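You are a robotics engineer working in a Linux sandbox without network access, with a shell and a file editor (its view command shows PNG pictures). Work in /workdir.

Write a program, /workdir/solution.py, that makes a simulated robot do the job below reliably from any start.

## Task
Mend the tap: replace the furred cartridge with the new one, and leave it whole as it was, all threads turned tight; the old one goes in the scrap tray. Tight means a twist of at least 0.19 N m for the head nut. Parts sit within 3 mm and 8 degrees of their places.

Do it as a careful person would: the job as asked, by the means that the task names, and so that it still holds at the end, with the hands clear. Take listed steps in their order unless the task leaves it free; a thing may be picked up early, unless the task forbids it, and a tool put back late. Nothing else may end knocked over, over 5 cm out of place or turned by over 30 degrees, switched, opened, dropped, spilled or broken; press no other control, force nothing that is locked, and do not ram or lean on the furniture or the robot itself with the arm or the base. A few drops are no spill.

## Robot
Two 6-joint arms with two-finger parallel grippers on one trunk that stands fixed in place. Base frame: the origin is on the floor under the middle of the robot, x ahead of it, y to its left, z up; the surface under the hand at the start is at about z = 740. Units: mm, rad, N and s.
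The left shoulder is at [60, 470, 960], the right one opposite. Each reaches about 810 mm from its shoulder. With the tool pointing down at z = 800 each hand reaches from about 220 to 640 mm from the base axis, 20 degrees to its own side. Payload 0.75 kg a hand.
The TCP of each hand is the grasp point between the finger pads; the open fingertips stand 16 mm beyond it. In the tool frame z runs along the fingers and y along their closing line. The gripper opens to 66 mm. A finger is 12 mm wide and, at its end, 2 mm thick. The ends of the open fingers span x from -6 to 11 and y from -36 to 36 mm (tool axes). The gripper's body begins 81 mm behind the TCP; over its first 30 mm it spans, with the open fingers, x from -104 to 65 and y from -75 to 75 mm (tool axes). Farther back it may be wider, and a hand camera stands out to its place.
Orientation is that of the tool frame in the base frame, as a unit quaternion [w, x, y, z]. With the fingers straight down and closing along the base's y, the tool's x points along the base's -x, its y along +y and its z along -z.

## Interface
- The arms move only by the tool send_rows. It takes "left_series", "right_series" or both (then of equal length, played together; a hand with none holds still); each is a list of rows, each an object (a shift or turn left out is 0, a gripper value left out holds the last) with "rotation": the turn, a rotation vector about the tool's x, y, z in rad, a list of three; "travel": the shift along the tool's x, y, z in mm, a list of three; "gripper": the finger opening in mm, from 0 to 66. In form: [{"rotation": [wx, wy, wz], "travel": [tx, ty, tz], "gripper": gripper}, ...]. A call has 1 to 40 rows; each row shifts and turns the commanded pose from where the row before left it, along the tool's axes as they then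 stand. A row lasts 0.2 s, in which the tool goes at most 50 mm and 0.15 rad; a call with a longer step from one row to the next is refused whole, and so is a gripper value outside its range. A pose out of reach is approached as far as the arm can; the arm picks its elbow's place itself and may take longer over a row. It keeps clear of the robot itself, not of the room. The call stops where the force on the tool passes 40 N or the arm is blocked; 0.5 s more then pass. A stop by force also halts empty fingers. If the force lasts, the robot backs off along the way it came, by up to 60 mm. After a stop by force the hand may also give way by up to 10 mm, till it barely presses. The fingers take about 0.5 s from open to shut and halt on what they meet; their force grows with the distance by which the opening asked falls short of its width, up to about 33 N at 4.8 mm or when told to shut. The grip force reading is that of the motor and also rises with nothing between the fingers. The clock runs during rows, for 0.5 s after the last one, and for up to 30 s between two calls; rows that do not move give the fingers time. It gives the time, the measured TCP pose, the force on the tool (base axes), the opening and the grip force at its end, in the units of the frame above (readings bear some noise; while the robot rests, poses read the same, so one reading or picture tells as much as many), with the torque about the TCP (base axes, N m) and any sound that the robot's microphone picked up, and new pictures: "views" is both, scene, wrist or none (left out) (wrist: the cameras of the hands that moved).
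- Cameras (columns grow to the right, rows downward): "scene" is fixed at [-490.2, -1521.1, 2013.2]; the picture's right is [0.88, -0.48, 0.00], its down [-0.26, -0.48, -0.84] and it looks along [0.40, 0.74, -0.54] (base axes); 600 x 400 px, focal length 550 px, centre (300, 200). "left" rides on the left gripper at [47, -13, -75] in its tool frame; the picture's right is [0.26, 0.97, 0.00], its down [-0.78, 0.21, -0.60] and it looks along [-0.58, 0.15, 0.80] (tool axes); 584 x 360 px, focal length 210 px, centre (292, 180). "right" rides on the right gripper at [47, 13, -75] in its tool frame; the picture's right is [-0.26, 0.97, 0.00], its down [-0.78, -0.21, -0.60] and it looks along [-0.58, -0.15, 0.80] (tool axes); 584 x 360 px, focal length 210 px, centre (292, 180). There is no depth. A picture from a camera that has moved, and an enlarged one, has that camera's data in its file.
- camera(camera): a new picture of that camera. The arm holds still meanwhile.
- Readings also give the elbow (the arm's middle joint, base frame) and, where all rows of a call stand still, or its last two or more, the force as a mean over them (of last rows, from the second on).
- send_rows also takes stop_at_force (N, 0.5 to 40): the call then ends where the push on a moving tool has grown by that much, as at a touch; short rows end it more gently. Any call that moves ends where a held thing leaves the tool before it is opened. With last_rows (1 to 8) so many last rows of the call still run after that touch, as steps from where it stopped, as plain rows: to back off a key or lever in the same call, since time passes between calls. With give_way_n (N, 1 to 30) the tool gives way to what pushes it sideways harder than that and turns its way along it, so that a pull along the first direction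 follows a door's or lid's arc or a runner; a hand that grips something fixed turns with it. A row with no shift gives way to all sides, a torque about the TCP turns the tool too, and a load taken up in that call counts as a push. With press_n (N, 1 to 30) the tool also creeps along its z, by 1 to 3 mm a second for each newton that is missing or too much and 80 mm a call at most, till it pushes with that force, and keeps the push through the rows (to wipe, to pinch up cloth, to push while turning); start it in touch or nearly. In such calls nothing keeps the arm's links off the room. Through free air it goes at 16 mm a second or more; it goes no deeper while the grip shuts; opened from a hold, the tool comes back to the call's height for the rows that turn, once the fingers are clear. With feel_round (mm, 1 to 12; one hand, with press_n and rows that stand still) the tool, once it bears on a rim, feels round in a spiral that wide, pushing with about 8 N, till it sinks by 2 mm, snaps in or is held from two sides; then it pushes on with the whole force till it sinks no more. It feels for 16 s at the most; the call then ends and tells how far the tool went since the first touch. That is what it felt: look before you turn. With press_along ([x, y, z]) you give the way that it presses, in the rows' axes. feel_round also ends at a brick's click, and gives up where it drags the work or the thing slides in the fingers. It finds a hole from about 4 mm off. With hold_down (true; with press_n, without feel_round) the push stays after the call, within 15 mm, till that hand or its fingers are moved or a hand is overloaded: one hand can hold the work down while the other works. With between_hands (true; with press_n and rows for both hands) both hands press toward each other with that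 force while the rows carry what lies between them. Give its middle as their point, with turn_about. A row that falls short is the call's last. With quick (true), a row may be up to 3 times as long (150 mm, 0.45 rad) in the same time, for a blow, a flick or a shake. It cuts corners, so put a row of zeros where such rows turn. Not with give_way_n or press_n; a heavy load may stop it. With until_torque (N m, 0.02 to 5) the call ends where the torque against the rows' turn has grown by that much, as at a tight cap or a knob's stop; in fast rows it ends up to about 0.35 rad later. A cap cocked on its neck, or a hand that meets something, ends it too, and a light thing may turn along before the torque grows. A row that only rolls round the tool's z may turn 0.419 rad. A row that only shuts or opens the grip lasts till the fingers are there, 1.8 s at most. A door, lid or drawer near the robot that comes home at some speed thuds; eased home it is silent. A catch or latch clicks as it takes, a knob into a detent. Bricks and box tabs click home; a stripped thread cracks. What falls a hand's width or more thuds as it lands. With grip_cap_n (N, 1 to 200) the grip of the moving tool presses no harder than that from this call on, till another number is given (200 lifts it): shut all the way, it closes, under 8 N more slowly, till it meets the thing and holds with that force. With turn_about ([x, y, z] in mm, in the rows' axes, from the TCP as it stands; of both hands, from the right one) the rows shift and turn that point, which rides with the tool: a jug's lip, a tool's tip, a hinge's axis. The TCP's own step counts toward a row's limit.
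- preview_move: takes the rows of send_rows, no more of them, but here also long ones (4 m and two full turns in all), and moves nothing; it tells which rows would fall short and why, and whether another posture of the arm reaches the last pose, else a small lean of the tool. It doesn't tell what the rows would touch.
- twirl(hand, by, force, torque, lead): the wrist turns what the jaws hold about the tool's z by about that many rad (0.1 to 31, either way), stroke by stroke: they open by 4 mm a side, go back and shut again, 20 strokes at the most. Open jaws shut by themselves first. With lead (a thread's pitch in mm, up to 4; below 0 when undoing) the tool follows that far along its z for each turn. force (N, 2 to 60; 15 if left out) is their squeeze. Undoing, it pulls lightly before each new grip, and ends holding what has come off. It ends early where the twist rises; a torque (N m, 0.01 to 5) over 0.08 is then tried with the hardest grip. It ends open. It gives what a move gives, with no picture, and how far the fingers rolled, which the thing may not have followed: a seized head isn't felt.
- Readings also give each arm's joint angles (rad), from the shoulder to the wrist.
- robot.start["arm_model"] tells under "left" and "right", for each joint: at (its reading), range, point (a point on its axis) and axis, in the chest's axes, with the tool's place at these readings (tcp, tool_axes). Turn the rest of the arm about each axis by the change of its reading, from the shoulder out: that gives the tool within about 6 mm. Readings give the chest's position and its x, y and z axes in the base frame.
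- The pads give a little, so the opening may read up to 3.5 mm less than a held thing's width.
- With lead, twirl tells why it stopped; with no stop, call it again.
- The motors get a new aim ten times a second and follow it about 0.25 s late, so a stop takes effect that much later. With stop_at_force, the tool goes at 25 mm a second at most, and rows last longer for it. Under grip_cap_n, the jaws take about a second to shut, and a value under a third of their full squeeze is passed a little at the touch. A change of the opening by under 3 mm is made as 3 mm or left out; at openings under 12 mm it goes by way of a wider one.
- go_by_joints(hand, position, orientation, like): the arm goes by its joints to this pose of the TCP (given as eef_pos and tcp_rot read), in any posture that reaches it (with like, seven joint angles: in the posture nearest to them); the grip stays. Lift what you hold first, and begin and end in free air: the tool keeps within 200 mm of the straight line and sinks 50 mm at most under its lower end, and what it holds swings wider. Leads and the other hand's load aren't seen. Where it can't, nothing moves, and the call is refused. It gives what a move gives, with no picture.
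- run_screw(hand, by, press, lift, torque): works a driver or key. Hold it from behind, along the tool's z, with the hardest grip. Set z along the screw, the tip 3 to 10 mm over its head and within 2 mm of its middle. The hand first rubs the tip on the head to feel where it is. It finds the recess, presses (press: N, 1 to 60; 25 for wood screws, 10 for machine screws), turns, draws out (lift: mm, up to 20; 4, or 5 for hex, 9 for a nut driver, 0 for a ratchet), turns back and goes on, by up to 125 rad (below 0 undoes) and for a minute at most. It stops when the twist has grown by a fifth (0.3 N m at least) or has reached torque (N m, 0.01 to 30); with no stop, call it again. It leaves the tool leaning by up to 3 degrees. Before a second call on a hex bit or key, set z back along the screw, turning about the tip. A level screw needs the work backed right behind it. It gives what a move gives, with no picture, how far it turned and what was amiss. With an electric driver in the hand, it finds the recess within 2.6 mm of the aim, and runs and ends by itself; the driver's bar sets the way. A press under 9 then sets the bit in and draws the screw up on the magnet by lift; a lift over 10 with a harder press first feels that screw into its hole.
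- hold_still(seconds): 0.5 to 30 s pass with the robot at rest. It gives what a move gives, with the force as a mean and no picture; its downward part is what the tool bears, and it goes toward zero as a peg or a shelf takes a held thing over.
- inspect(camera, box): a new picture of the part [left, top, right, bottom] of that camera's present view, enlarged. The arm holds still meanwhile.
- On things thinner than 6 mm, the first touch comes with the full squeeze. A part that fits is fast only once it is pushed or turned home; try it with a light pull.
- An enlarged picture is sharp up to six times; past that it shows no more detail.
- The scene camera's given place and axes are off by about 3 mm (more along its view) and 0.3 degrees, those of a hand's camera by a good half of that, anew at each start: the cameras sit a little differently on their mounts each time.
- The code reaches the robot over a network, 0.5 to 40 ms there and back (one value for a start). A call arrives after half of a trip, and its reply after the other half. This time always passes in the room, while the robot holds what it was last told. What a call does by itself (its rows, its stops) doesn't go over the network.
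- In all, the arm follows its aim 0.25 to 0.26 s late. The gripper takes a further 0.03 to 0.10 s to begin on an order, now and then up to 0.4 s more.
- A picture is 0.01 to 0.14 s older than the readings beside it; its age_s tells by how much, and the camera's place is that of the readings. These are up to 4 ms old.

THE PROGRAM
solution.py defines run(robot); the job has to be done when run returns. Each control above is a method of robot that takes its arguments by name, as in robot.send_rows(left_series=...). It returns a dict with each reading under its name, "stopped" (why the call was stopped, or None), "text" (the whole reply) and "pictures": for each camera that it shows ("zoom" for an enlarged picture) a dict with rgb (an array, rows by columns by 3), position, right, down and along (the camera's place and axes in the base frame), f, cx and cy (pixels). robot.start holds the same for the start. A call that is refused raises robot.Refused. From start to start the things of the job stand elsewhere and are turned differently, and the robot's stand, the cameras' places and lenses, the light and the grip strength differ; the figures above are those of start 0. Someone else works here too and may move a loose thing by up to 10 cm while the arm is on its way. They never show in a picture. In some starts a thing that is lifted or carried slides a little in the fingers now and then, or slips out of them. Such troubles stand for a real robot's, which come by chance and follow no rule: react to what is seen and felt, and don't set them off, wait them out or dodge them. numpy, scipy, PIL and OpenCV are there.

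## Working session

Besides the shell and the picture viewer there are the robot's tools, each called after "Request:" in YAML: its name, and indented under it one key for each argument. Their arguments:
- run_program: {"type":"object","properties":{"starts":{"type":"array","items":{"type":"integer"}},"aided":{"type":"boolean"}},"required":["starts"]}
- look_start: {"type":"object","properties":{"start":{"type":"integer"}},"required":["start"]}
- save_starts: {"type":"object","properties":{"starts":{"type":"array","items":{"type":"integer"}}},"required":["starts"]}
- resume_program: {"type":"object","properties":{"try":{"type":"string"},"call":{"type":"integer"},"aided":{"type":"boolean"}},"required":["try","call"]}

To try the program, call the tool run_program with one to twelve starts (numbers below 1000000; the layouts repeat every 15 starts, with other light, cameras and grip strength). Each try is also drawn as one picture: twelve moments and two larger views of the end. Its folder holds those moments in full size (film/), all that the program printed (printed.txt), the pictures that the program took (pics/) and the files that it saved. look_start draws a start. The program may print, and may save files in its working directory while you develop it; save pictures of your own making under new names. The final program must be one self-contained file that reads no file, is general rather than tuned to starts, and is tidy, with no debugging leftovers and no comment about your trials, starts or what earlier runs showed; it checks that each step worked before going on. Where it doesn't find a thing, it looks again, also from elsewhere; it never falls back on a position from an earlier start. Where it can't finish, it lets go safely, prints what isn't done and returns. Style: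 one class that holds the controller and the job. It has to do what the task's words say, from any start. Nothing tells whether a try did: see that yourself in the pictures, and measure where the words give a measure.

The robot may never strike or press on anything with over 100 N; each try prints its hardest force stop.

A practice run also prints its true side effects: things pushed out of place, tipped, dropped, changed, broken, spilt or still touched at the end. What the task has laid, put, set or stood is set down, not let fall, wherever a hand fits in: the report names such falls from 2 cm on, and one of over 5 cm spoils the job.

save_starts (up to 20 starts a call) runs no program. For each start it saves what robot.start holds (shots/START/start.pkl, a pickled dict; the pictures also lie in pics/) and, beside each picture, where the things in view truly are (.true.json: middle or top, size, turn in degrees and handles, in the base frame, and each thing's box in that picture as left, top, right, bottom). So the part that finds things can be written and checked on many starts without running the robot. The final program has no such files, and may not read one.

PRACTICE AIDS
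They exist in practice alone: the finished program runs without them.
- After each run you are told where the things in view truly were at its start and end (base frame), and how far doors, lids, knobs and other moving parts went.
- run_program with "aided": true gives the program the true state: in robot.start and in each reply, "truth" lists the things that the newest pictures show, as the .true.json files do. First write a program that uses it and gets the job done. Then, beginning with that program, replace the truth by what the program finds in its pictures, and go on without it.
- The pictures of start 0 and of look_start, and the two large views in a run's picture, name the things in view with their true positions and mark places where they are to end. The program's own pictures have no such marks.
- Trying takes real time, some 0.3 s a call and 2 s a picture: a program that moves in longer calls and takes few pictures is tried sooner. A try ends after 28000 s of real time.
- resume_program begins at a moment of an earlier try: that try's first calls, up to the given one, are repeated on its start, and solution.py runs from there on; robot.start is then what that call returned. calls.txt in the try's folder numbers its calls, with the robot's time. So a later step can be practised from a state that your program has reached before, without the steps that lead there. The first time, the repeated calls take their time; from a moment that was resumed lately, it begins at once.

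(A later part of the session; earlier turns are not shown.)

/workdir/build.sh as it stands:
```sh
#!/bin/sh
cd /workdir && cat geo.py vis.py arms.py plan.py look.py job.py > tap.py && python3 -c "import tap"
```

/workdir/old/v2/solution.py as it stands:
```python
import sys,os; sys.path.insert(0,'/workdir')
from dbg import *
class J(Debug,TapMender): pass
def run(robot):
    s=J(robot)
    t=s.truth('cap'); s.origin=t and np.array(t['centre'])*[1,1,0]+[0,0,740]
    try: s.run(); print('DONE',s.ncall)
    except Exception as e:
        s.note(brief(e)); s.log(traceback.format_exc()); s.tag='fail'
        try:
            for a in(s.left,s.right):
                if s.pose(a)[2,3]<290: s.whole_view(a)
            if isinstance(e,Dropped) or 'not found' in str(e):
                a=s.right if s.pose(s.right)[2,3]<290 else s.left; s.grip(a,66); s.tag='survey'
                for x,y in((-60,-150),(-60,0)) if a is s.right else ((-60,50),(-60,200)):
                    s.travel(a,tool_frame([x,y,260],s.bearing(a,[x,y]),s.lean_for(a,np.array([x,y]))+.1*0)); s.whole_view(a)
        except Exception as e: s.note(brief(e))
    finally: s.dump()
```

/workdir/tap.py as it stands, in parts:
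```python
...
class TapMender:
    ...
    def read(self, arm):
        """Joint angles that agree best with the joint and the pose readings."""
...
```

```bash
cd /workdir && ./build.sh && cp tap.py solution.py && python3 -c "import ast;ast.parse(open('solution.py').read());print('ok')" && wc -l solution.py && df -h /workdir | tail -1 && grep -n "open(\|import " solution.py | head -30
```

```text
ok
1742 solution.py
/dev/vda        252G   11G   71G  13% /
7:from collections import Counter
8:from functools import lru_cache, partial
9:from itertools import dropwhile
10:from types import SimpleNamespace
12:import cv2
13:import numpy as np
14:from scipy.spatial.transform import Rotation
```

Request:
run_program:
  starts: [400,401,402,403,404,405,406,407,408,409,410,411]

```text
start 400: the program ran to its end; ended at 716 s after 549 calls; force stops 0; side effects: none; picture: runs/057_start400/film.png
truly, at the start (base frame, mm): new cartridge middle [496.0, -225.0, 789.0], turned -90.0 degrees; head nut middle [446.0, -90.0, 871.0], turned -90.0 degrees; push cap middle [446.0, -90.0, 904.0], turned -90.0 degrees; scrap top [410.0, 117.0, 744.0], turned -112.0 degrees; scrap tray middle [410.0, 117.0, 755.0], turned -112.0 degrees
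truly, at the end (base frame, mm): head nut middle [446.0, -90.0, 871.0], turned -63.0 degrees; push cap middle [446.0, -90.0, 904.0], turned -91.0 degrees; furred cartridge middle [410.0, 121.0, 789.0], turned -123.0 degrees; scrap top [410.0, 116.0, 744.0], turned -112.0 degrees; blue tube middle [320.0, -510.0, 743.0]; blue connector middle [448.0, -474.0, 748.0], turned -90.0 degrees; scrap tray middle [410.0, 116.0, 755.0], turned -112.0 degrees; blue connector middle [448.0, -546.0, 748.0], turned -90.0 degrees; pink connector middle [448.0, -604.0, 748.0], turned -90.0 degrees
The tap is mended.

start 401: the program ran to its end; ended at 750 s after 557 calls; force stops 0; side effects: none; picture: runs/057_start401/film.png
truly, at the start (base frame, mm): new cartridge middle [446.0, -175.0, 789.0], turned -90.0 degrees; head nut middle [396.0, -40.0, 871.0], turned -90.0 degrees; push cap middle [396.0, -40.0, 904.0], turned -90.0 degrees; scrap top [350.0, 154.0, 744.0], turned -100.0 degrees; scrap tray middle [350.0, 154.0, 755.0], turned -100.0 degrees; leaflet middle [621.0, -120.0, 873.0], turned -99.0 degrees; blue connector middle [398.0, -424.0, 748.0], turned -90.0 degrees; blue tube middle [270.0, -460.0, 743.0]
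truly, at the end (base frame, mm): return spring middle [396.0, -41.0, 896.0], turned 61.0 degrees; head nut middle [396.0, -40.0, 871.0], turned 67.0 degrees; push cap middle [396.0, -40.0, 904.0], turned -19.0 degrees; furred cartridge middle [349.0, 155.0, 789.0], turned -95.0 degrees; scrap top [350.0, 154.0, 744.0], turned -100.0 degrees; blue tube middle [270.0, -460.0, 743.0]; blue connector middle [398.0, -424.0, 748.0], turned -90.0 degrees; scrap tray middle [350.0, 154.0, 755.0], turned -100.0 degrees; blue connector middle [398.0, -496.0, 748.0], turned -90.0 degrees; pink connector middle [398.0, -554.0, 748.0], turned -90.0 degrees
Trouble: the cap is not where it was.
The tap is mended.

start 402: the program ran to its end; ended at 708 s after 526 calls; force stops 0; side effects: none; picture: runs/057_start402/film.png
truly, at the start (base frame, mm): new cartridge middle [496.0, -225.0, 789.0], turned -90.0 degrees; head nut middle [446.0, -90.0, 871.0], turned -90.0 degrees; push cap middle [446.0, -90.0, 904.0], turned -90.0 degrees; scrap top [498.0, 114.0, 744.0], turned -70.0 degrees; scrap tray middle [498.0, 114.0, 755.0], turned -70.0 degrees; leaflet middle [702.0, -87.0, 873.0], turned -88.0 degrees
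truly, at the end (base frame, mm): head nut middle [446.0, -90.0, 871.0], turned 5.0 degrees; push cap middle [446.0, -90.0, 904.0], turned -92.0 degrees; furred cartridge middle [499.0, 116.0, 789.0], turned -116.0 degrees; scrap top [498.0, 114.0, 744.0], turned -70.0 degrees; blue tube middle [320.0, -510.0, 743.0]; blue connector middle [448.0, -474.0, 748.0], turned -90.0 degrees; blue connector middle [448.0, -546.0, 748.0], turned -90.0 degrees; scrap tray middle [498.0, 114.0, 755.0], turned -70.0 degrees; pink connector middle [448.0, -604.0, 748.0], turned -90.0 degrees
The tap is mended.

start 403: the program ran to its end; ended at 701 s after 538 calls; force stops 0; side effects: none; picture: runs/057_start403/film.png
truly, at the start (base frame, mm): new cartridge middle [496.0, -175.0, 789.0], turned -90.0 degrees; head nut middle [446.0, -40.0, 871.0], turned -90.0 degrees; push cap middle [446.0, -40.0, 904.0], turned -90.0 degrees; scrap top [424.0, 118.0, 744.0], turned -88.0 degrees; scrap tray middle [424.0, 118.0, 755.0], turned -88.0 degrees; leaflet middle [668.0, 39.0, 873.0], turned -89.0 degrees; blue connector middle [448.0, -424.0, 748.0], turned -90.0 degrees; blue tube middle [320.0, -460.0, 743.0]
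truly, at the end (base frame, mm): head nut middle [446.0, -40.0, 872.0], turned -135.0 degrees; push cap middle [446.0, -40.0, 904.0], turned -94.0 degrees; furred cartridge middle [423.0, 120.0, 789.0], turned -109.0 degrees; scrap top [424.0, 118.0, 744.0], turned -88.0 degrees; blue tube middle [320.0, -460.0, 743.0]; blue connector middle [448.0, -424.0, 748.0], turned -90.0 degrees; blue connector middle [448.0, -496.0, 748.0], turned -90.0 degrees; scrap tray middle [424.0, 118.0, 755.0], turned -88.0 degrees; pink connector middle [448.0, -554.0, 748.0], turned -90.0 degrees
The tap is mended.

start 404: the program ran to its end; ended at 679 s after 496 calls; force stops 0; side effects: none; picture: runs/057_start404/film.png
truly, at the start (base frame, mm): new cartridge middle [496.0, -225.0, 789.0], turned -90.0 degrees; head nut middle [446.0, -90.0, 871.0], turned -90.0 degrees; push cap middle [446.0, -90.0, 904.0], turned -90.0 degrees; scrap top [388.0, 96.0, 744.0], turned -60.0 degrees; scrap tray middle [388.0, 96.0, 755.0], turned -60.0 degrees
truly, at the end (base frame, mm): head nut middle [446.0, -90.0, 871.0], turned -27.0 degrees; push cap middle [446.0, -90.0, 904.0], turned -91.0 degrees; furred cartridge middle [384.0, 96.0, 789.0], turned -127.0 degrees; scrap top [389.0, 95.0, 744.0], turned -60.0 degrees; blue tube middle [320.0, -510.0, 743.0]; blue connector middle [448.0, -474.0, 748.0], turned -90.0 degrees; scrap tray middle [389.0, 95.0, 755.0], turned -60.0 degrees; blue connector middle [448.0, -546.0, 748.0], turned -90.0 degrees; pink connector middle [448.0, -604.0, 748.0], turned -90.0 degrees
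The tap is mended.

start 405: the program ran to its end; ended at 897 s after 611 calls; force stops 0; side effects: none; picture: runs/057_start405/film.png
truly, at the start (base frame, mm): new cartridge middle [446.0, -225.0, 789.0], turned -90.0 degrees; head nut middle [396.0, -90.0, 871.0], turned -90.0 degrees; push cap middle [396.0, -90.0, 904.0], turned -90.0 degrees; scrap top [393.0, 121.0, 744.0], turned -94.0 degrees; scrap tray middle [393.0, 121.0, 755.0], turned -94.0 degrees; blue connector middle [398.0, -474.0, 748.0], turned -90.0 degrees; leaflet middle [591.0, -19.0, 873.0], turned -88.0 degrees; blue tube middle [270.0, -510.0, 743.0]
truly, at the end (base frame, mm): head nut middle [396.0, -90.0, 871.0], turned 15.0 degrees; push cap middle [396.0, -90.0, 904.0], turned -47.0 degrees; furred cartridge middle [392.0, 120.0, 789.0], turned -123.0 degrees; scrap top [393.0, 120.0, 744.0], turned -94.0 degrees; blue tube middle [270.0, -510.0, 743.0]; blue connector middle [398.0, -474.0, 748.0], turned -90.0 degrees; scrap tray middle [393.0, 120.0, 755.0], turned -94.0 degrees; blue connector middle [398.0, -546.0, 748.0], turned -90.0 degrees; pink connector middle [398.0, -604.0, 748.0], turned -90.0 degrees
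Trouble: the nut slipped out of the fingers.
Trouble: the nut slipped out of the fingers.
Trouble: the cap is not where it was.
The tap is mended.

start 406: the program ran to its end; ended at 694 s after 540 calls; force stops 0; side effects: none; picture: runs/057_start406/film.png
truly, at the start (base frame, mm): new cartridge middle [496.0, -175.0, 789.0], turned -90.0 degrees; head nut middle [446.0, -40.0, 871.0], turned -90.0 degrees; push cap middle [446.0, -40.0, 904.0], turned -90.0 degrees; scrap top [401.0, 134.0, 744.0], turned -57.0 degrees; scrap tray middle [401.0, 134.0, 755.0], turned -57.0 degrees; blue connector middle [448.0, -424.0, 748.0], turned -90.0 degrees; blue tube middle [320.0, -460.0, 743.0]; leaflet middle [690.0, -10.0, 873.0], turned -84.0 degrees
truly, at the end (base frame, mm): head nut middle [446.0, -40.0, 871.0], turned -62.0 degrees; push cap middle [446.0, -40.0, 904.0], turned -94.0 degrees; furred cartridge middle [398.0, 134.0, 789.0], turned -108.0 degrees; scrap top [401.0, 134.0, 744.0], turned -57.0 degrees; blue tube middle [320.0, -460.0, 743.0]; blue connector middle [448.0, -424.0, 748.0], turned -90.0 degrees; scrap tray middle [401.0, 134.0, 755.0], turned -57.0 degrees; blue connector middle [448.0, -496.0, 748.0], turned -90.0 degrees; pink connector middle [448.0, -554.0, 748.0], turned -90.0 degrees
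The tap is mended.

start 407: the program ran to its end; ended at 721 s after 521 calls; force stops 1, the hardest at 40 N; side effects: none; picture: runs/057_start407/film.png
truly, at the start (base frame, mm): new cartridge middle [446.0, -125.0, 789.0], turned -90.0 degrees; head nut middle [396.0, 10.0, 871.0], turned -90.0 degrees; push cap middle [396.0, 10.0, 904.0], turned -90.0 degrees; scrap top [358.0, 209.0, 744.0], turned -87.0 degrees; scrap tray middle [358.0, 209.0, 755.0], turned -87.0 degrees; leaflet middle [624.0, 89.0, 873.0], turned -86.0 degrees; blue connector middle [398.0, -374.0, 748.0], turned -90.0 degrees; blue tube middle [270.0, -410.0, 743.0]
truly, at the end (base frame, mm): head nut middle [396.0, 10.0, 871.0], turned -137.0 degrees; push cap middle [396.0, 10.0, 904.0], turned -89.0 degrees; furred cartridge middle [358.0, 206.0, 789.0], turned -77.0 degrees; scrap top [358.0, 209.0, 744.0], turned -87.0 degrees; blue tube middle [270.0, -410.0, 743.0]; blue connector middle [398.0, -374.0, 748.0], turned -90.0 degrees; scrap tray middle [358.0, 209.0, 755.0], turned -87.0 degrees; blue connector middle [398.0, -446.0, 748.0], turned -90.0 degrees; pink connector middle [398.0, -504.0, 748.0], turned -90.0 degrees
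Trouble: the left arm was stopped (stopped in row 1 (left hand): the force on the tool passed its limit at 40 N (the readings are from after the stop); the commanded pose is now the measured one).
The tap is mended.

start 408: the program ran to its end; ended at 715 s after 542 calls; force stops 0; side effects: none; picture: runs/057_start408/film.png
truly, at the start (base frame, mm): new cartridge middle [446.0, -125.0, 789.0], turned -90.0 degrees; head nut middle [396.0, 10.0, 871.0], turned -90.0 degrees; push cap middle [396.0, 10.0, 904.0], turned -90.0 degrees; scrap top [345.0, 162.0, 744.0], turned -90.0 degrees; scrap tray middle [345.0, 162.0, 755.0], turned -90.0 degrees
truly, at the end (base frame, mm): head nut middle [396.0, 10.0, 871.0], turned -47.0 degrees; push cap middle [396.0, 10.0, 904.0], turned -104.0 degrees; furred cartridge middle [345.0, 161.0, 789.0], turned -82.0 degrees; scrap top [345.0, 162.0, 744.0], turned -90.0 degrees; blue tube middle [270.0, -410.0, 743.0]; blue connector middle [398.0, -374.0, 748.0], turned -90.0 degrees; scrap tray middle [345.0, 162.0, 755.0], turned -90.0 degrees; blue connector middle [398.0, -446.0, 748.0], turned -90.0 degrees; pink connector middle [398.0, -504.0, 748.0], turned -90.0 degrees
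The tap is mended.

start 409: the program ran to its end; ended at 702 s after 525 calls; force stops 0; side effects: none; picture: runs/057_start409/film.png
truly, at the start (base frame, mm): new cartridge middle [446.0, -175.0, 789.0], turned -90.0 degrees; head nut middle [396.0, -40.0, 871.0], turned -90.0 degrees; push cap middle [396.0, -40.0, 904.0], turned -90.0 degrees; scrap top [414.0, 162.0, 744.0], turned -109.0 degrees; scrap tray middle [414.0, 162.0, 755.0], turned -109.0 degrees; leaflet middle [619.0, -127.0, 873.0], turned -88.0 degrees; blue connector middle [398.0, -424.0, 748.0], turned -90.0 degrees; blue tube middle [270.0, -460.0, 743.0]
truly, at the end (base frame, mm): head nut middle [396.0, -40.0, 871.0], turned -110.0 degrees; push cap middle [396.0, -40.0, 904.0], turned -91.0 degrees; furred cartridge middle [416.0, 157.0, 789.0], turned -75.0 degrees; scrap top [415.0, 162.0, 744.0], turned -109.0 degrees; blue tube middle [270.0, -460.0, 743.0]; blue connector middle [398.0, -424.0, 748.0], turned -90.0 degrees; blue connector middle [398.0, -496.0, 748.0], turned -90.0 degrees; scrap tray middle [415.0, 162.0, 755.0], turned -109.0 degrees; pink connector middle [398.0, -554.0, 748.0], turned -90.0 degrees
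The tap is mended.

start 410: the program ran to its end; ended at 679 s after 522 calls; force stops 0; side effects: none; picture: runs/057_start410/film.png
truly, at the start (base frame, mm): new cartridge middle [446.0, -175.0, 789.0], turned -90.0 degrees; head nut middle [396.0, -40.0, 871.0], turned -90.0 degrees; push cap middle [396.0, -40.0, 904.0], turned -90.0 degrees; scrap top [377.0, 161.0, 744.0], turned -114.0 degrees; scrap tray middle [377.0, 161.0, 755.0], turned -114.0 degrees; leaflet middle [651.0, -150.0, 873.0], turned -108.0 degrees; blue connector middle [398.0, -424.0, 748.0], turned -90.0 degrees
truly, at the end (base frame, mm): return spring middle [396.0, -40.0, 896.0], turned -21.0 degrees; head nut middle [396.0, -40.0, 871.0], turned -21.0 degrees; push cap middle [396.0, -40.0, 904.0], turned -49.0 degrees; furred cartridge middle [378.0, 159.0, 789.0], turned -93.0 degrees; scrap top [377.0, 161.0, 744.0], turned -114.0 degrees; blue tube middle [270.0, -460.0, 743.0]; blue connector middle [398.0, -424.0, 748.0], turned -90.0 degrees; scrap tray middle [377.0, 161.0, 755.0], turned -114.0 degrees; blue connector middle [398.0, -496.0, 748.0], turned -90.0 degrees; pink connector middle [398.0, -554.0, 748.0], turned -90.0 degrees
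The tap is mended.

start 411: the program ran to its end; ended at 2170 s after 1321 calls; force stops 0; side effects: tp spring is still touched; picture: runs/057_start411/film.png
truly, at the start (base frame, mm): new cartridge middle [496.0, -175.0, 789.0], turned -90.0 degrees; head nut middle [446.0, -40.0, 871.0], turned -90.0 degrees; push cap middle [446.0, -40.0, 904.0], turned -90.0 degrees; scrap top [481.0, 167.0, 744.0], turned -98.0 degrees; scrap tray middle [481.0, 167.0, 755.0], turned -98.0 degrees; blue tube middle [320.0, -460.0, 743.0]
truly, at the end (base frame, mm): new cartridge middle [446.0, -40.0, 871.0], turned -76.0 degrees; head nut middle [446.0, -40.0, 871.0], turned -110.0 degrees; push cap middle [374.0, -175.0, 758.0], turned -96.0 degrees; furred cartridge middle [483.0, 167.0, 789.0], turned -101.0 degrees; scrap top [482.0, 166.0, 744.0], turned -98.0 degrees; blue tube middle [320.0, -460.0, 743.0]; blue connector middle [448.0, -424.0, 748.0], turned -90.0 degrees; blue connector middle [448.0, -496.0, 748.0], turned -90.0 degrees; scrap tray middle [482.0, 166.0, 755.0], turned -98.0 degrees; pink connector middle [448.0, -554.0, 748.0], turned -90.0 degrees
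Trouble: the nut slipped out of the fingers.
Trouble: the right arm was stopped (out of reach).
Trouble: the spring is not on the stem.
Trouble: the spring is not to be seen.
Trouble: the spring is not to be seen.
Trouble: the spring is not to be seen.
Trouble: the spring is not to be seen.
Not done: free the hands; find the spring; fit the spring; feel the spring; fit the cap.
```

View /workdir/runs/057_start411/film.png

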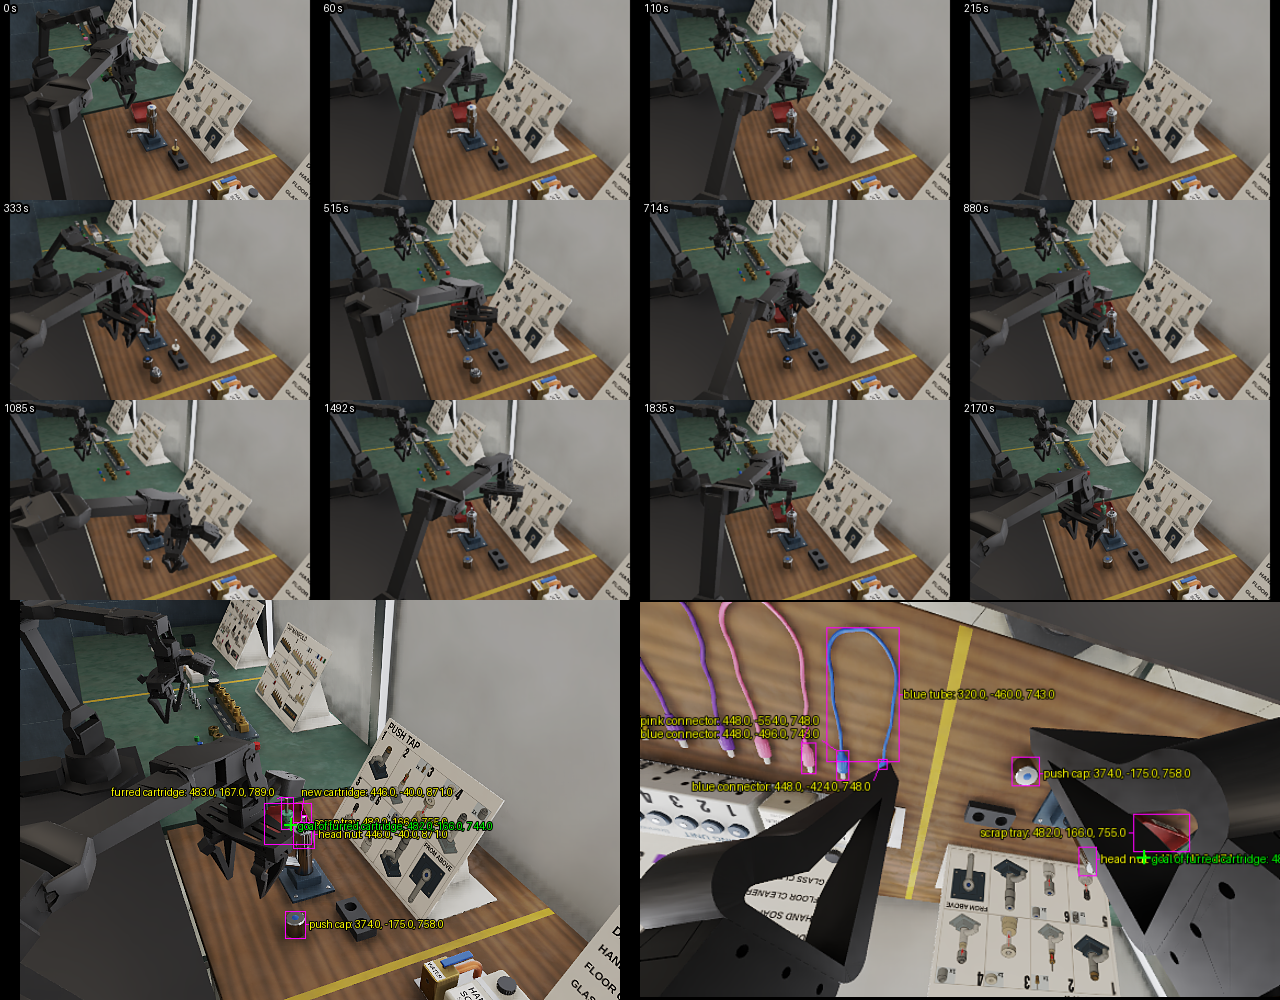

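```bash
cd /workdir && cp tap.py old/final_057.py && ls runs/057_start411 runs/057_start411/film && ls runs/057_start411/pics | wc -l && wc -l runs/057_start411/calls.txt && head -5 runs/057_start411/calls.txt
```

```text
runs/057_start411:
calls.txt
film
film.png
pics
printed.txt
solution.py

runs/057_start411/film:
00_0s.png
01_60s.png
02_110s.png
03_215s.png
04_333s.png
05_515s.png
06_714s.png
07_880s.png
08_1085s.png
09_1492s.png
10_1835s.png
11_2170s.png
1216
1321 runs/057_start411/calls.txt
1 2.3 s send_rows
2 5.9 s send_rows
3 5.9 s inspect
4 10.3 s send_rows
5 10.3 s inspect
```

```bash
cd /workdir && cat job.py
```

```text
    # ------------------------------------------------------------ handling

    def visit(self, arm, part):
        """Brings the open hand near a part and looks where exactly that is; returns the pose for a grip."""
        self.make_way(arm)
        for _ in range(3):
            place, axis, choice = self.middle(part), part.pose[:3, 2], self.rank(*self.grips(arm, part))[1]
            if choice is None:
                self.put(part, part.pose, not part.finds)  # what the search has found may be something else
                raise Trouble("the %s hand finds no way to the %s" % (arm.name, part.name))
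            end_on = part is self.nut and choice[1] > .7  # its end only mirrors the table, so it is looked at from above
            self.travel(arm, self.hub(arm, place) if end_on else self.before(part, self.grip_pose(part, *choice)), 15.)
            self.grip(arm, self.opening(part))
            self.locate(arm, part)
            if np.linalg.norm(self.middle(part) - place) < 10 and part.pose[:3, 2] @ axis > 0:
                grip = self.grip_pose(part, *choice)
                if end_on:
                    self.travel(arm, self.before(part, grip), 15.)
                return grip
        raise Trouble("the %s does not keep its place" % part.name)

    def feel_ring(self, arm, grip):
        """Feels for the ring's top, so that the fingertips come to the ring and not to what lies under it."""
        top = nudged(grip, UP * 6)
        self.move(arm, nudged(top, UP * 10), 8., 1.)
        self.grip(arm, 18)
        touch = self.lower(arm, top, step=2.)
        self.relax(arm)
        self.move(arm, nudged(top, UP * (touch + 3)))
        self.grip(arm, 42)
        self.move(arm, nudged(grip, UP * touch), 3.)
        self.settle(arm, nudged(grip, UP * touch), .7, 1.)

    def close_on(self, arm, part):
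        self.relax(arm)
        self.grip(arm, 0)
        if not -3 < arm.gap - self.hold_place(part)[1] < 2.2:
            self.put(part, part.pose, False)
            raise Trouble("the fingers have not caught the %s" % part.name)
        local = inverse(self.pose(arm)) @ part.pose
        axis, middle = unit(local[:3, 2] * [1, 0, 1]), apply(local, UP * self.hold_place(part)[0]) * [1, 0, 1]
        arm.hold = SimpleNamespace(part=part, local=stand(middle - axis * self.hold_place(part)[0], axis), gap=arm.gap, slide=0.,
                                   tilt=quarter_turns(axis) * np.pi / 2, taken_at=self.pose(arm)[:3, 3])
        self.put(part, part.pose, False)
        part.finds.clear()

    def rise(self, arm, by, step=6.):
        """Lifts the hand by so much, or as far as the carrying height and the arm's reach allow."""
        pose = self.pose(arm)
        for way in np.arange(min(by, CARRY_Z - pose[2, 3]), 4, -10.):
            if self.stretch(arm, nudged(pose, UP * way)) < 600 and route(arm, arm.q, nudged(pose, UP * way), step):
                return self.move(arm, nudged(pose, UP * way), step)

    def part_from(self, arm, under):
        """Lifts the ring a little and looks whether the cartridge under it has stayed; if not, puts both back."""
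        rest = self.pose(arm)
        self.rise(arm, 25)
        poses = [nudged(under.pose, UP * way) for way in (0, self.pose(arm)[2, 3] - rest[2, 3])]
        guesses = [self.guess(under, pose, (2, 2, .03, .01), doubt) for pose, doubt in zip(poses, (0, .1))]
        found = self.examine(arm, under, guesses)
        if found.rating > SEEN - .2 and found.pose[2, 3] > under.pose[2, 3] + 12:
            self.lower(arm, rest)
            self.let_go(arm, nudged(under.pose, UP * under.ledge))
            raise Trouble("the %s came up with the ring" % under.name)

    def push(self, arm, part, start, way):
        """Sets the fingertips down at the start pose and moves the part with them along the way; then it is to be found anew."""
        self.move(arm, nudged(start, UP * 8), 8., 1.)
        self.lower(arm, start, step=2.)
        for _ in range(8):
            self.shift(arm, aside=way / 8)
        self.put(part, nudged(part.pose, .8 * way), False)
        self.relax(arm)
        self.rise(arm, 30)
        raise Trouble("the %s had to be moved into the open" % part.name)

    def rake(self, part, bound):
        """Pushes a part that is near the robot outwards from behind, if the effort for that is under the bound."""
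        arm = self.nearer(self.middle(part))
        choice = self.rank(*self.rakes(arm, part), bound)[1]
        if choice:
            self.make_way(arm)
            self.travel(arm, self.before(part, choice[0]), 15.)
            self.grip(arm, 12)
            self.push(arm, part, *choice)

    def drag_clear(self, arm, part, grip):
        """If the fingers have no room beside a lying part, they are set astride its top and drag it into the open."""
        def room(way):
            return min(self.room(hand[hand[:, 2] < point[2] + 25] + way, posts)[:, :-1].min(), 15)

        point, width = self.middle(part), part.waist[1]
        posts = self.posts(point)
        hand = apply(grip, np.vstack([hand_points(round(width)), hand_points(round(self.opening(part)))]))
        ways = [rotm(UP * turn) @ grip[:3, 1] * length for turn in (0, .4, -.4, .8, -.8) for length in (50, -50)]
        way = max(ways, key=lambda each: room(each) + room(each / 3))
        if room(0) < min(1.5, room(way) - 5):
            self.grip(arm, .6 * width)
            self.push(arm, part, nudged(grip, UP * (point[2] + width / 2 - hand[:, 2].min())), way)

    def draw_out(self, arm):
        """If the part that has just been gripped is under the spout, draws it out by a way on which the hand has room."""
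        def overhead(way):
            return self.room((line + way) * [1, 1, 0] + UP * 80, np.array(SPOUT))[:, :len(SPOUT)].min() - radius

        def merit(way):
            beside = min(self.room(hand + share * way, posts).min() for share in (.3, .6, 1))
            out_of_reach = route(arm, arm.q, nudged(pose, way), 20.) is None
            return min(overhead(way), 6) + min(beside, 6) - .03 * np.linalg.norm(way) - 100 * out_of_reach

        pose, posts, (height, radius) = self.pose(arm), self.posts(), self.size(arm.hold.part)
        hand = apply(pose, hand_points(round(arm.gap)))
        line = apply(pose @ arm.hold.local, np.linspace(5, height - 5, 6)[:, None] * UP)
        if line[:, 2].min() < 50 and overhead(0) < 0:
            ways = [rotm(UP * turn) @ [length, 0, 2] for turn in np.arange(12) * np.pi / 6 for length in (20, 35, 50, 70)]
            self.move(arm, nudged(pose, max(ways, key=merit)), 5.)

    def take(self, arm, part):
        grip = self.visit(arm, part)
        if not self.stands(part):
            self.drag_clear(arm, part, grip)
        under = next((each for each in (self.old, self.new) if self.rider(each) is part), None)
        threaded = part is self.nut and self.on_tap(part)
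        if part is self.ring and self.stands(part):
            self.feel_ring(arm, grip)
        elif self.clearance(grip) < 6:
            self.move(arm, nudged(grip, UP * 10), 8., .8)
            touch = self.lower(arm, nudged(grip, -UP * self.clearance(grip)), step=2.)
            self.relax(arm)
            self.move(arm, nudged(grip, UP * touch), 3., .8)
        else:
            self.move(arm, grip, 8., .8)
        self.close_on(arm, part)
        self.cap_fast &= part is not self.cap
        if threaded and not self.comes_free(arm, .05):
            self.nut_free = False
            raise Trouble("the nut is still on its thread")
        if under:
            self.part_from(arm, under)
        self.draw_out(arm)
        if is_slanted(grip):
            self.move(arm, self.before(part, self.pose(arm)), 6.)
        else:
            self.rise(arm, 80)
        self.check_hold(arm)

    def owner(self, part):
        return self.left if part is self.old else self.right

    def fetch(self, part):
        """Takes the part upright into the hand that is to place it; one that lies badly is first stood on a free spot."""
        owner = self.owner(part)
        helper = self.right if owner is self.left else self.left
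        for _ in range(TRIES):
            arm, effort = owner, self.rank(*self.grips(owner, part))[0]
            if effort > 25:
                effort, choice = self.rank(*self.grips(helper, part), effort - 20)
                arm = helper if choice else owner
                if self.middle(part)[0] < owner.x[15] + 200:
                    self.rake(part, effort)
            self.take(arm, part)
            upright = self.stands(part) and arm.lean - .2 < upright_lean(arm.hold.local[:3, 2]) < .7
            if arm is owner and (upright or part is self.old):
                return arm
            self.set_aside(arm)
        raise Trouble("the %s cannot be taken upright" % part.name)

    def let_go(self, arm, pose=None):
        """Opens the fingers on a part that rests on something, and draws them clear of it."""
        self.relax(arm)
        hold, arm.hold = arm.hold, None
        self.put(hold.part, self.pose(arm) @ hold.local if pose is None else pose)
        self.grip(arm, min(arm.gap + 20, 64))
        self.rise(arm, self.top(hold.part) + 34 - self.pose(arm)[2, 3], 8.)

    def bring(self, arm, spots, hover, taker=None):
        """Carries the held part to so high over the best of the spots; returns that point and the heading."""
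        point, heading = self.easiest(*self.placings(arm, spots, hover, taker))
        self.travel(arm, self.holding(arm, point + UP * hover, heading), 15.)
        return point, heading

    def set_down(self, arm, spots, taker=None, blind=False):
        """Sets the held part down on the best of the spots; blind, it feels for the ground from higher up."""
        part, (point, heading) = arm.hold.part, self.bring(arm, spots, 35., taker)
        blind = blind or not self.check_hold(arm)
        if not blind:
            self.move(arm, self.holding(arm, point + UP * 12, heading), 8., 2.)
        self.lower(arm, self.holding(arm, point - UP * 15 * blind, heading))
        self.let_go(arm, self.at_rest(part, self.pose(arm) @ arm.hold.local))
        part.times_laid = 0 if self.stands(part) else part.times_laid + 1
        self.visit(arm, part)

    def set_aside(self, arm, blind=False):
        """Sets the held part down on a free spot where the hand that is to place it can take it well."""
        owner = self.owner(arm.hold.part)
        self.set_down(arm, self.free_spots([arm, owner]), owner, blind)

    def seat(self, arm, point, mouth, base=None):
        """Lowers the held part from over the height of the mouth till it rests at the point, on the part base."""
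        hover = mouth + 10 - point[2]
        heading = self.bring(arm, [(0., point)], hover)[1]
        self.locate(arm, base) if base else self.sight(arm)
        for ahead, aside in ((0, 0), (0, 0), (2.5, 0), (-2.5, 0), (0, 2), (0, -2), (5, 0), (-5, 0)):
            if not self.check_hold(arm):
                raise Trouble("the %s is not seen in the fingers" % arm.hold.part.name)
            aim = point + rotm(UP * heading) @ [ahead, aside, 0]
            self.move(arm, self.holding(arm, aim + UP * hover, heading), 8., .7)
            short = self.lower(arm, self.holding(arm, aim, heading), step=3.5)
            if short < (6 if arm.hold.part is self.spring else 3.5):
                return
            self.relax(arm)
            self.move(arm, nudged(self.pose(arm), UP * (hover - short)), 6.)
        raise Trouble("the %s does not go into its place" % arm.hold.part.name)

    # ----------------------------------------------------------- the thread

    @staticmethod
    def wound(arm):
        """How far the wrist is turned anticlockwise."""
        return arm.side * arm.q[5]

    def round_nut(self, arm, wound):
        """The tool's pose at the nut with the wrist wound that far: upright, unless the arm would be stretched straight."""
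        point, bearing = UP * (self.nut.pose[2, 3] + 24), self.bearing(arm, AXIS)
        pose = tool_frame(point, bearing, max(self.stretch(arm, tool_frame(point, bearing)) - 597, 0) / 195)
        return nudged(pose, np.r_[0, 0, 0, -wound * pose[:3, 2]])

    def reach_nut(self):
        arm = self.nearer(AXIS)
        self.make_way(arm)
        self.travel(arm, tool_frame(UP * 205, self.bearing(arm, AXIS), arm.lean), 15.)
        self.grip(arm, 62)
        self.locate(arm, self.nut)
        self.move(arm, self.round_nut(arm, 0.), 8.)
        return arm

    def leave_nut(self, arm):
        self.shift(arm, roll=-self.wound(arm))
        self.move(arm, tool_frame(UP * 205, self.bearing(arm, AXIS), arm.lean), 8.)

    def start_stroke(self, arm, wound):
        """Takes the nut with the wrist wound that far."""
        self.shift(arm, roll=wound - self.wound(arm))
        self.settle(arm, self.round_nut(arm, wound), 1.)
        self.relax(arm)
        self.grip(arm, 0)
        if abs(arm.gap - self.nut.grip[1]) > 2.5:
            raise Trouble("the fingers have not caught the nut")

    def end_stroke(self, arm, turned):
        self.put(self.nut, stand(UP * np.clip(self.nut.pose[2, 3] + turned * LEAD, NUT_TIGHT_Z, NUT_FREE_Z), UP))
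        self.relax(arm)
        self.grip(arm, 60)
        self.settle(arm, self.round_nut(arm, self.wound(arm)), 4.)

    def comes_free(self, arm, turn=0.):
        """Tries with a growing pull, and with small undoing turns if asked, whether the gripped nut can be lifted."""
        height = self.pose(arm)[2, 3]
        for _ in range(14):
            pull, twist = arm.lift > -14, turn and arm.twist > -.25
            if self.pose(arm)[2, 3] > height + 6 or not (pull or twist):
                break
            self.shift(arm, 4. * pull, turn * twist)
        return self.pose(arm)[2, 3] > height + 6

    def wring(self, arm):
        """Turns the nut on in small steps till the twist is hard or the pads creep off; returns the hardest twist."""
        gap, twist = arm.gap, 0.
        for _ in range(20):
            self.shift(arm, roll=-.03)
            twist = max(twist, arm.twist)
            if twist > .5 or arm.gap < gap - 1.5:
                break
        return twist

    def unscrew(self):
        arm = self.reach_nut()
        self.nut_tight = False
        for stroke in range(9):
            self.start_stroke(arm, -2.)
            if stroke == 0 and self.nut.pose[2, 3] < NUT_FREE_Z - 3:
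                self.shift(arm, roll=.7)
            way = 2 - self.wound(arm)
            stopped = self.shift(arm, way * LEAD, roll=way, until_torque=.25)
            self.relax(arm)
            rest = self.pose(arm)
            self.nut_free = bool(stopped or stroke >= 4) and self.comes_free(arm)
            if self.nut_free:
                self.relax(arm)
                self.lower(arm, rest, step=2.)
            self.end_stroke(arm, 20. if self.nut_free else self.wound(arm) + 2)
            if self.nut_free:
                return self.leave_nut(arm)
        raise Trouble("the nut does not come off")

    def tighten(self):
        """Turns the nut down stroke by stroke, till it bears a hard twist, or a firm one in two strokes."""
        arm, twists = self.reach_nut(), [0, 0]
        self.nut_free = False
        for _ in range(11):
            self.start_stroke(arm, 2.)
            self.shift(arm, -4.)
            if self.shift(arm, -4 * LEAD, roll=-4., rows=40, until_torque=.25):
                twists = sorted(twists + [self.wring(arm)])
            self.end_stroke(arm, self.wound(arm) - 2)
            if twists[-1] > .5 or twists[-2] > .4:
                break
        self.leave_nut(arm)
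        self.locate(arm, self.nut)
        self.nut_tight = twists[-1] > .4 and self.nut.pose[2, 3] < NUT_TIGHT_Z + 4
        if not self.nut_tight:
            self.unscrew()
            self.take_off(self.nut)
            raise Trouble("the nut has not run down its thread")

    # ------------------------------------------------------------- the job

    def take_off(self, part):
        """Takes a part off the tap and stands it aside; the ring goes straight onto the new cartridge."""
        arm = self.fetch(part)
        if part is self.ring and self.is_at(self.new, HOLDER):
            point = apply(self.new.pose, UP * self.new.ledge)
            self.seat(arm, point, self.top(self.new), self.new)
            self.let_go(arm, stand(point, UP))
            self.visit(arm, part)
        else:
            self.set_aside(arm)

    def scrap(self):
        arm = self.fetch(self.old)
        for _ in range(3):
            point = self.ground(self.tray[:2, 3])
            self.bring(arm, [(0., point)], 90.)
            if not self.locate_tray(arm):
                self.find_tray()
            if np.linalg.norm(self.tray[:2, 3] - point[:2]) < 20:
                self.set_down(arm, [(0., self.ground(self.tray[:2, 3]))])
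                return self.find_tray()
        raise Trouble("the tray is not where it was")

    def put_on(self, part):
        arm, point = self.fetch(part), UP * part.home
        if arm.hold.slide > 14:
            raise Trouble("the %s has slid in the fingers" % part.name)
        self.heard, self.spring_felt = "", self.spring_felt and part is self.cap
        self.seat(arm, point, 120. if part is self.new else self.top(self.new))
        if part is self.cap:
            for _ in range(8):
                if "snap" not in self.heard and arm.lift < 28:
                    self.shift(arm, -3., rest=1)
            self.cap_fast = "snap" in self.heard
        self.let_go(arm, stand(point, UP))
        if part is not self.spring:
            self.visit(arm, part)
        if not self.is_fitted(part):
            raise Trouble("the %s does not sit in its place" % part.name)

    def feel_spring(self):
        """Pinches the stem above the nut, to feel whether the spring stands round it."""
        arm = self.right
        self.make_way(arm)
        grip = self.grip_pose(self.spring, *self.easiest(*self.grips(arm, self.spring)))
        self.travel(arm, self.before(self.new, grip), 15.)
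        self.grip(arm, 44)
        self.locate(arm, self.nut)
        self.move(arm, nudged(grip, UP), 8., 1.)
        self.relax(arm)
        self.grip(arm, 0)
        self.spring_felt = abs(arm.gap - self.spring.grip[1]) < 3
        self.grip(arm, 44)
        self.rise(arm, 45)
        if not self.spring_felt:
            self.lose(self.spring)
            raise Trouble("the spring is not on the stem")

    def recover(self):
        """After a trouble, puts down what is held and draws the open hands back."""
        for arm in self.arms:
            self.relax(arm)
            if arm.hold is None:
                self.grip(arm, min(arm.gap + 20, 66))
                self.rise(arm, 100)
            elif np.linalg.norm(self.pose(arm)[:3, 3] - arm.hold.taken_at) < 7:
                self.let_go(arm)
            else:
                self.rise(arm, 100)
                self.set_aside(arm, blind=True)
        self.upset = False

    def withdraw(self, arm):
        """Takes the hand away from the work; what it still holds is lowered where it is."""
        if arm.hold:
            self.lower(arm, nudged(self.pose(arm), -UP * (self.pose(arm) @ arm.hold.local)[2, 3]))
            self.let_go(arm)
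        self.park(arm)

    def steps_left(self):
        """What is still to be done, in its order: a name and an action for each step."""
        missing = [part.name for part in dropwhile(self.is_fitted, [self.new, self.ring, self.nut, self.spring, self.cap])]
        steps = [(self.upset, "free the hands", self.recover),
                 (self.left.lean is None, "find the tap with the left hand", partial(self.calibrate, self.left)),
                 (self.tray is None, "find the tray", self.find_tray),
                 (self.right.lean is None, "find the tap with the right hand", partial(self.calibrate, self.right))]
        find = {part.name: ("find the " + part.name, partial(self.search, part)) for part in self.parts}
        riders = [rider.name for rider in map(self.rider, self.parts) if rider]
        steps += [(not (part.placed or part.sought or part.name in riders), *find[part.name]) for part in self.parts]
        for part in (self.cap, self.nut, self.spring, self.ring):
            rides = part is self.rider(self.nut) or part is self.rider(self.new)
            in_the_way = part.name in missing and self.on_tap(part) and not rides
            steps += [(in_the_way and part is self.nut and not self.nut_free, "unscrew the nut", self.unscrew),
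                      (in_the_way, "take the %s off" % part.name, partial(self.take_off, part))]
        scrapped = self.old.placed and self.over_tray(self.middle(self.old))
        steps += [(not self.old.placed, *find[self.old.name]), (not scrapped, "put the old cartridge in the tray", self.scrap)]
        for part in (self.new, self.ring, self.nut, self.spring, self.cap):
            steps += [(not part.placed, *find[part.name]),
                      (part.name in missing, "fit the " + part.name, partial(self.put_on, part)),
                      (part is self.nut and ("nut" in missing or not self.nut_tight), "tighten the nut", self.tighten),
                      (part is self.spring and ("spring" in missing or not self.spring_felt), "feel the spring", self.feel_spring)]
        return [(name, action) for due, name, action in steps if due]

    def attempt(self, action):
        try:
            action()
            self.setbacks = max(self.setbacks - .5, 0)
        except (Trouble, ValueError) as trouble:  # a fit or a plan that has nothing to go on raises the latter
            print("Trouble: %s." % trouble)
            self.upset, self.setbacks = True, self.setbacks + 1

    def run(self):
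        """Does the first of the steps that are left, till there is none or one has been tried too often."""
        tries = Counter()
        while self.steps_left():
            name, action = self.steps_left()[0]
            tries[name] += 1
            if tries[name] > TRIES * (4 if action == self.recover else 1) or any(part.sought > 3 for part in self.parts):
                break
            self.attempt(action)
        for arm in self.arms:
            self.attempt(partial(self.withdraw, arm))
        left = dict(self.steps_left())
        print("Not done: %s." % "; ".join(left) if left else "The tap is mended.")


def run(robot):
    TapMender(robot).run()
```

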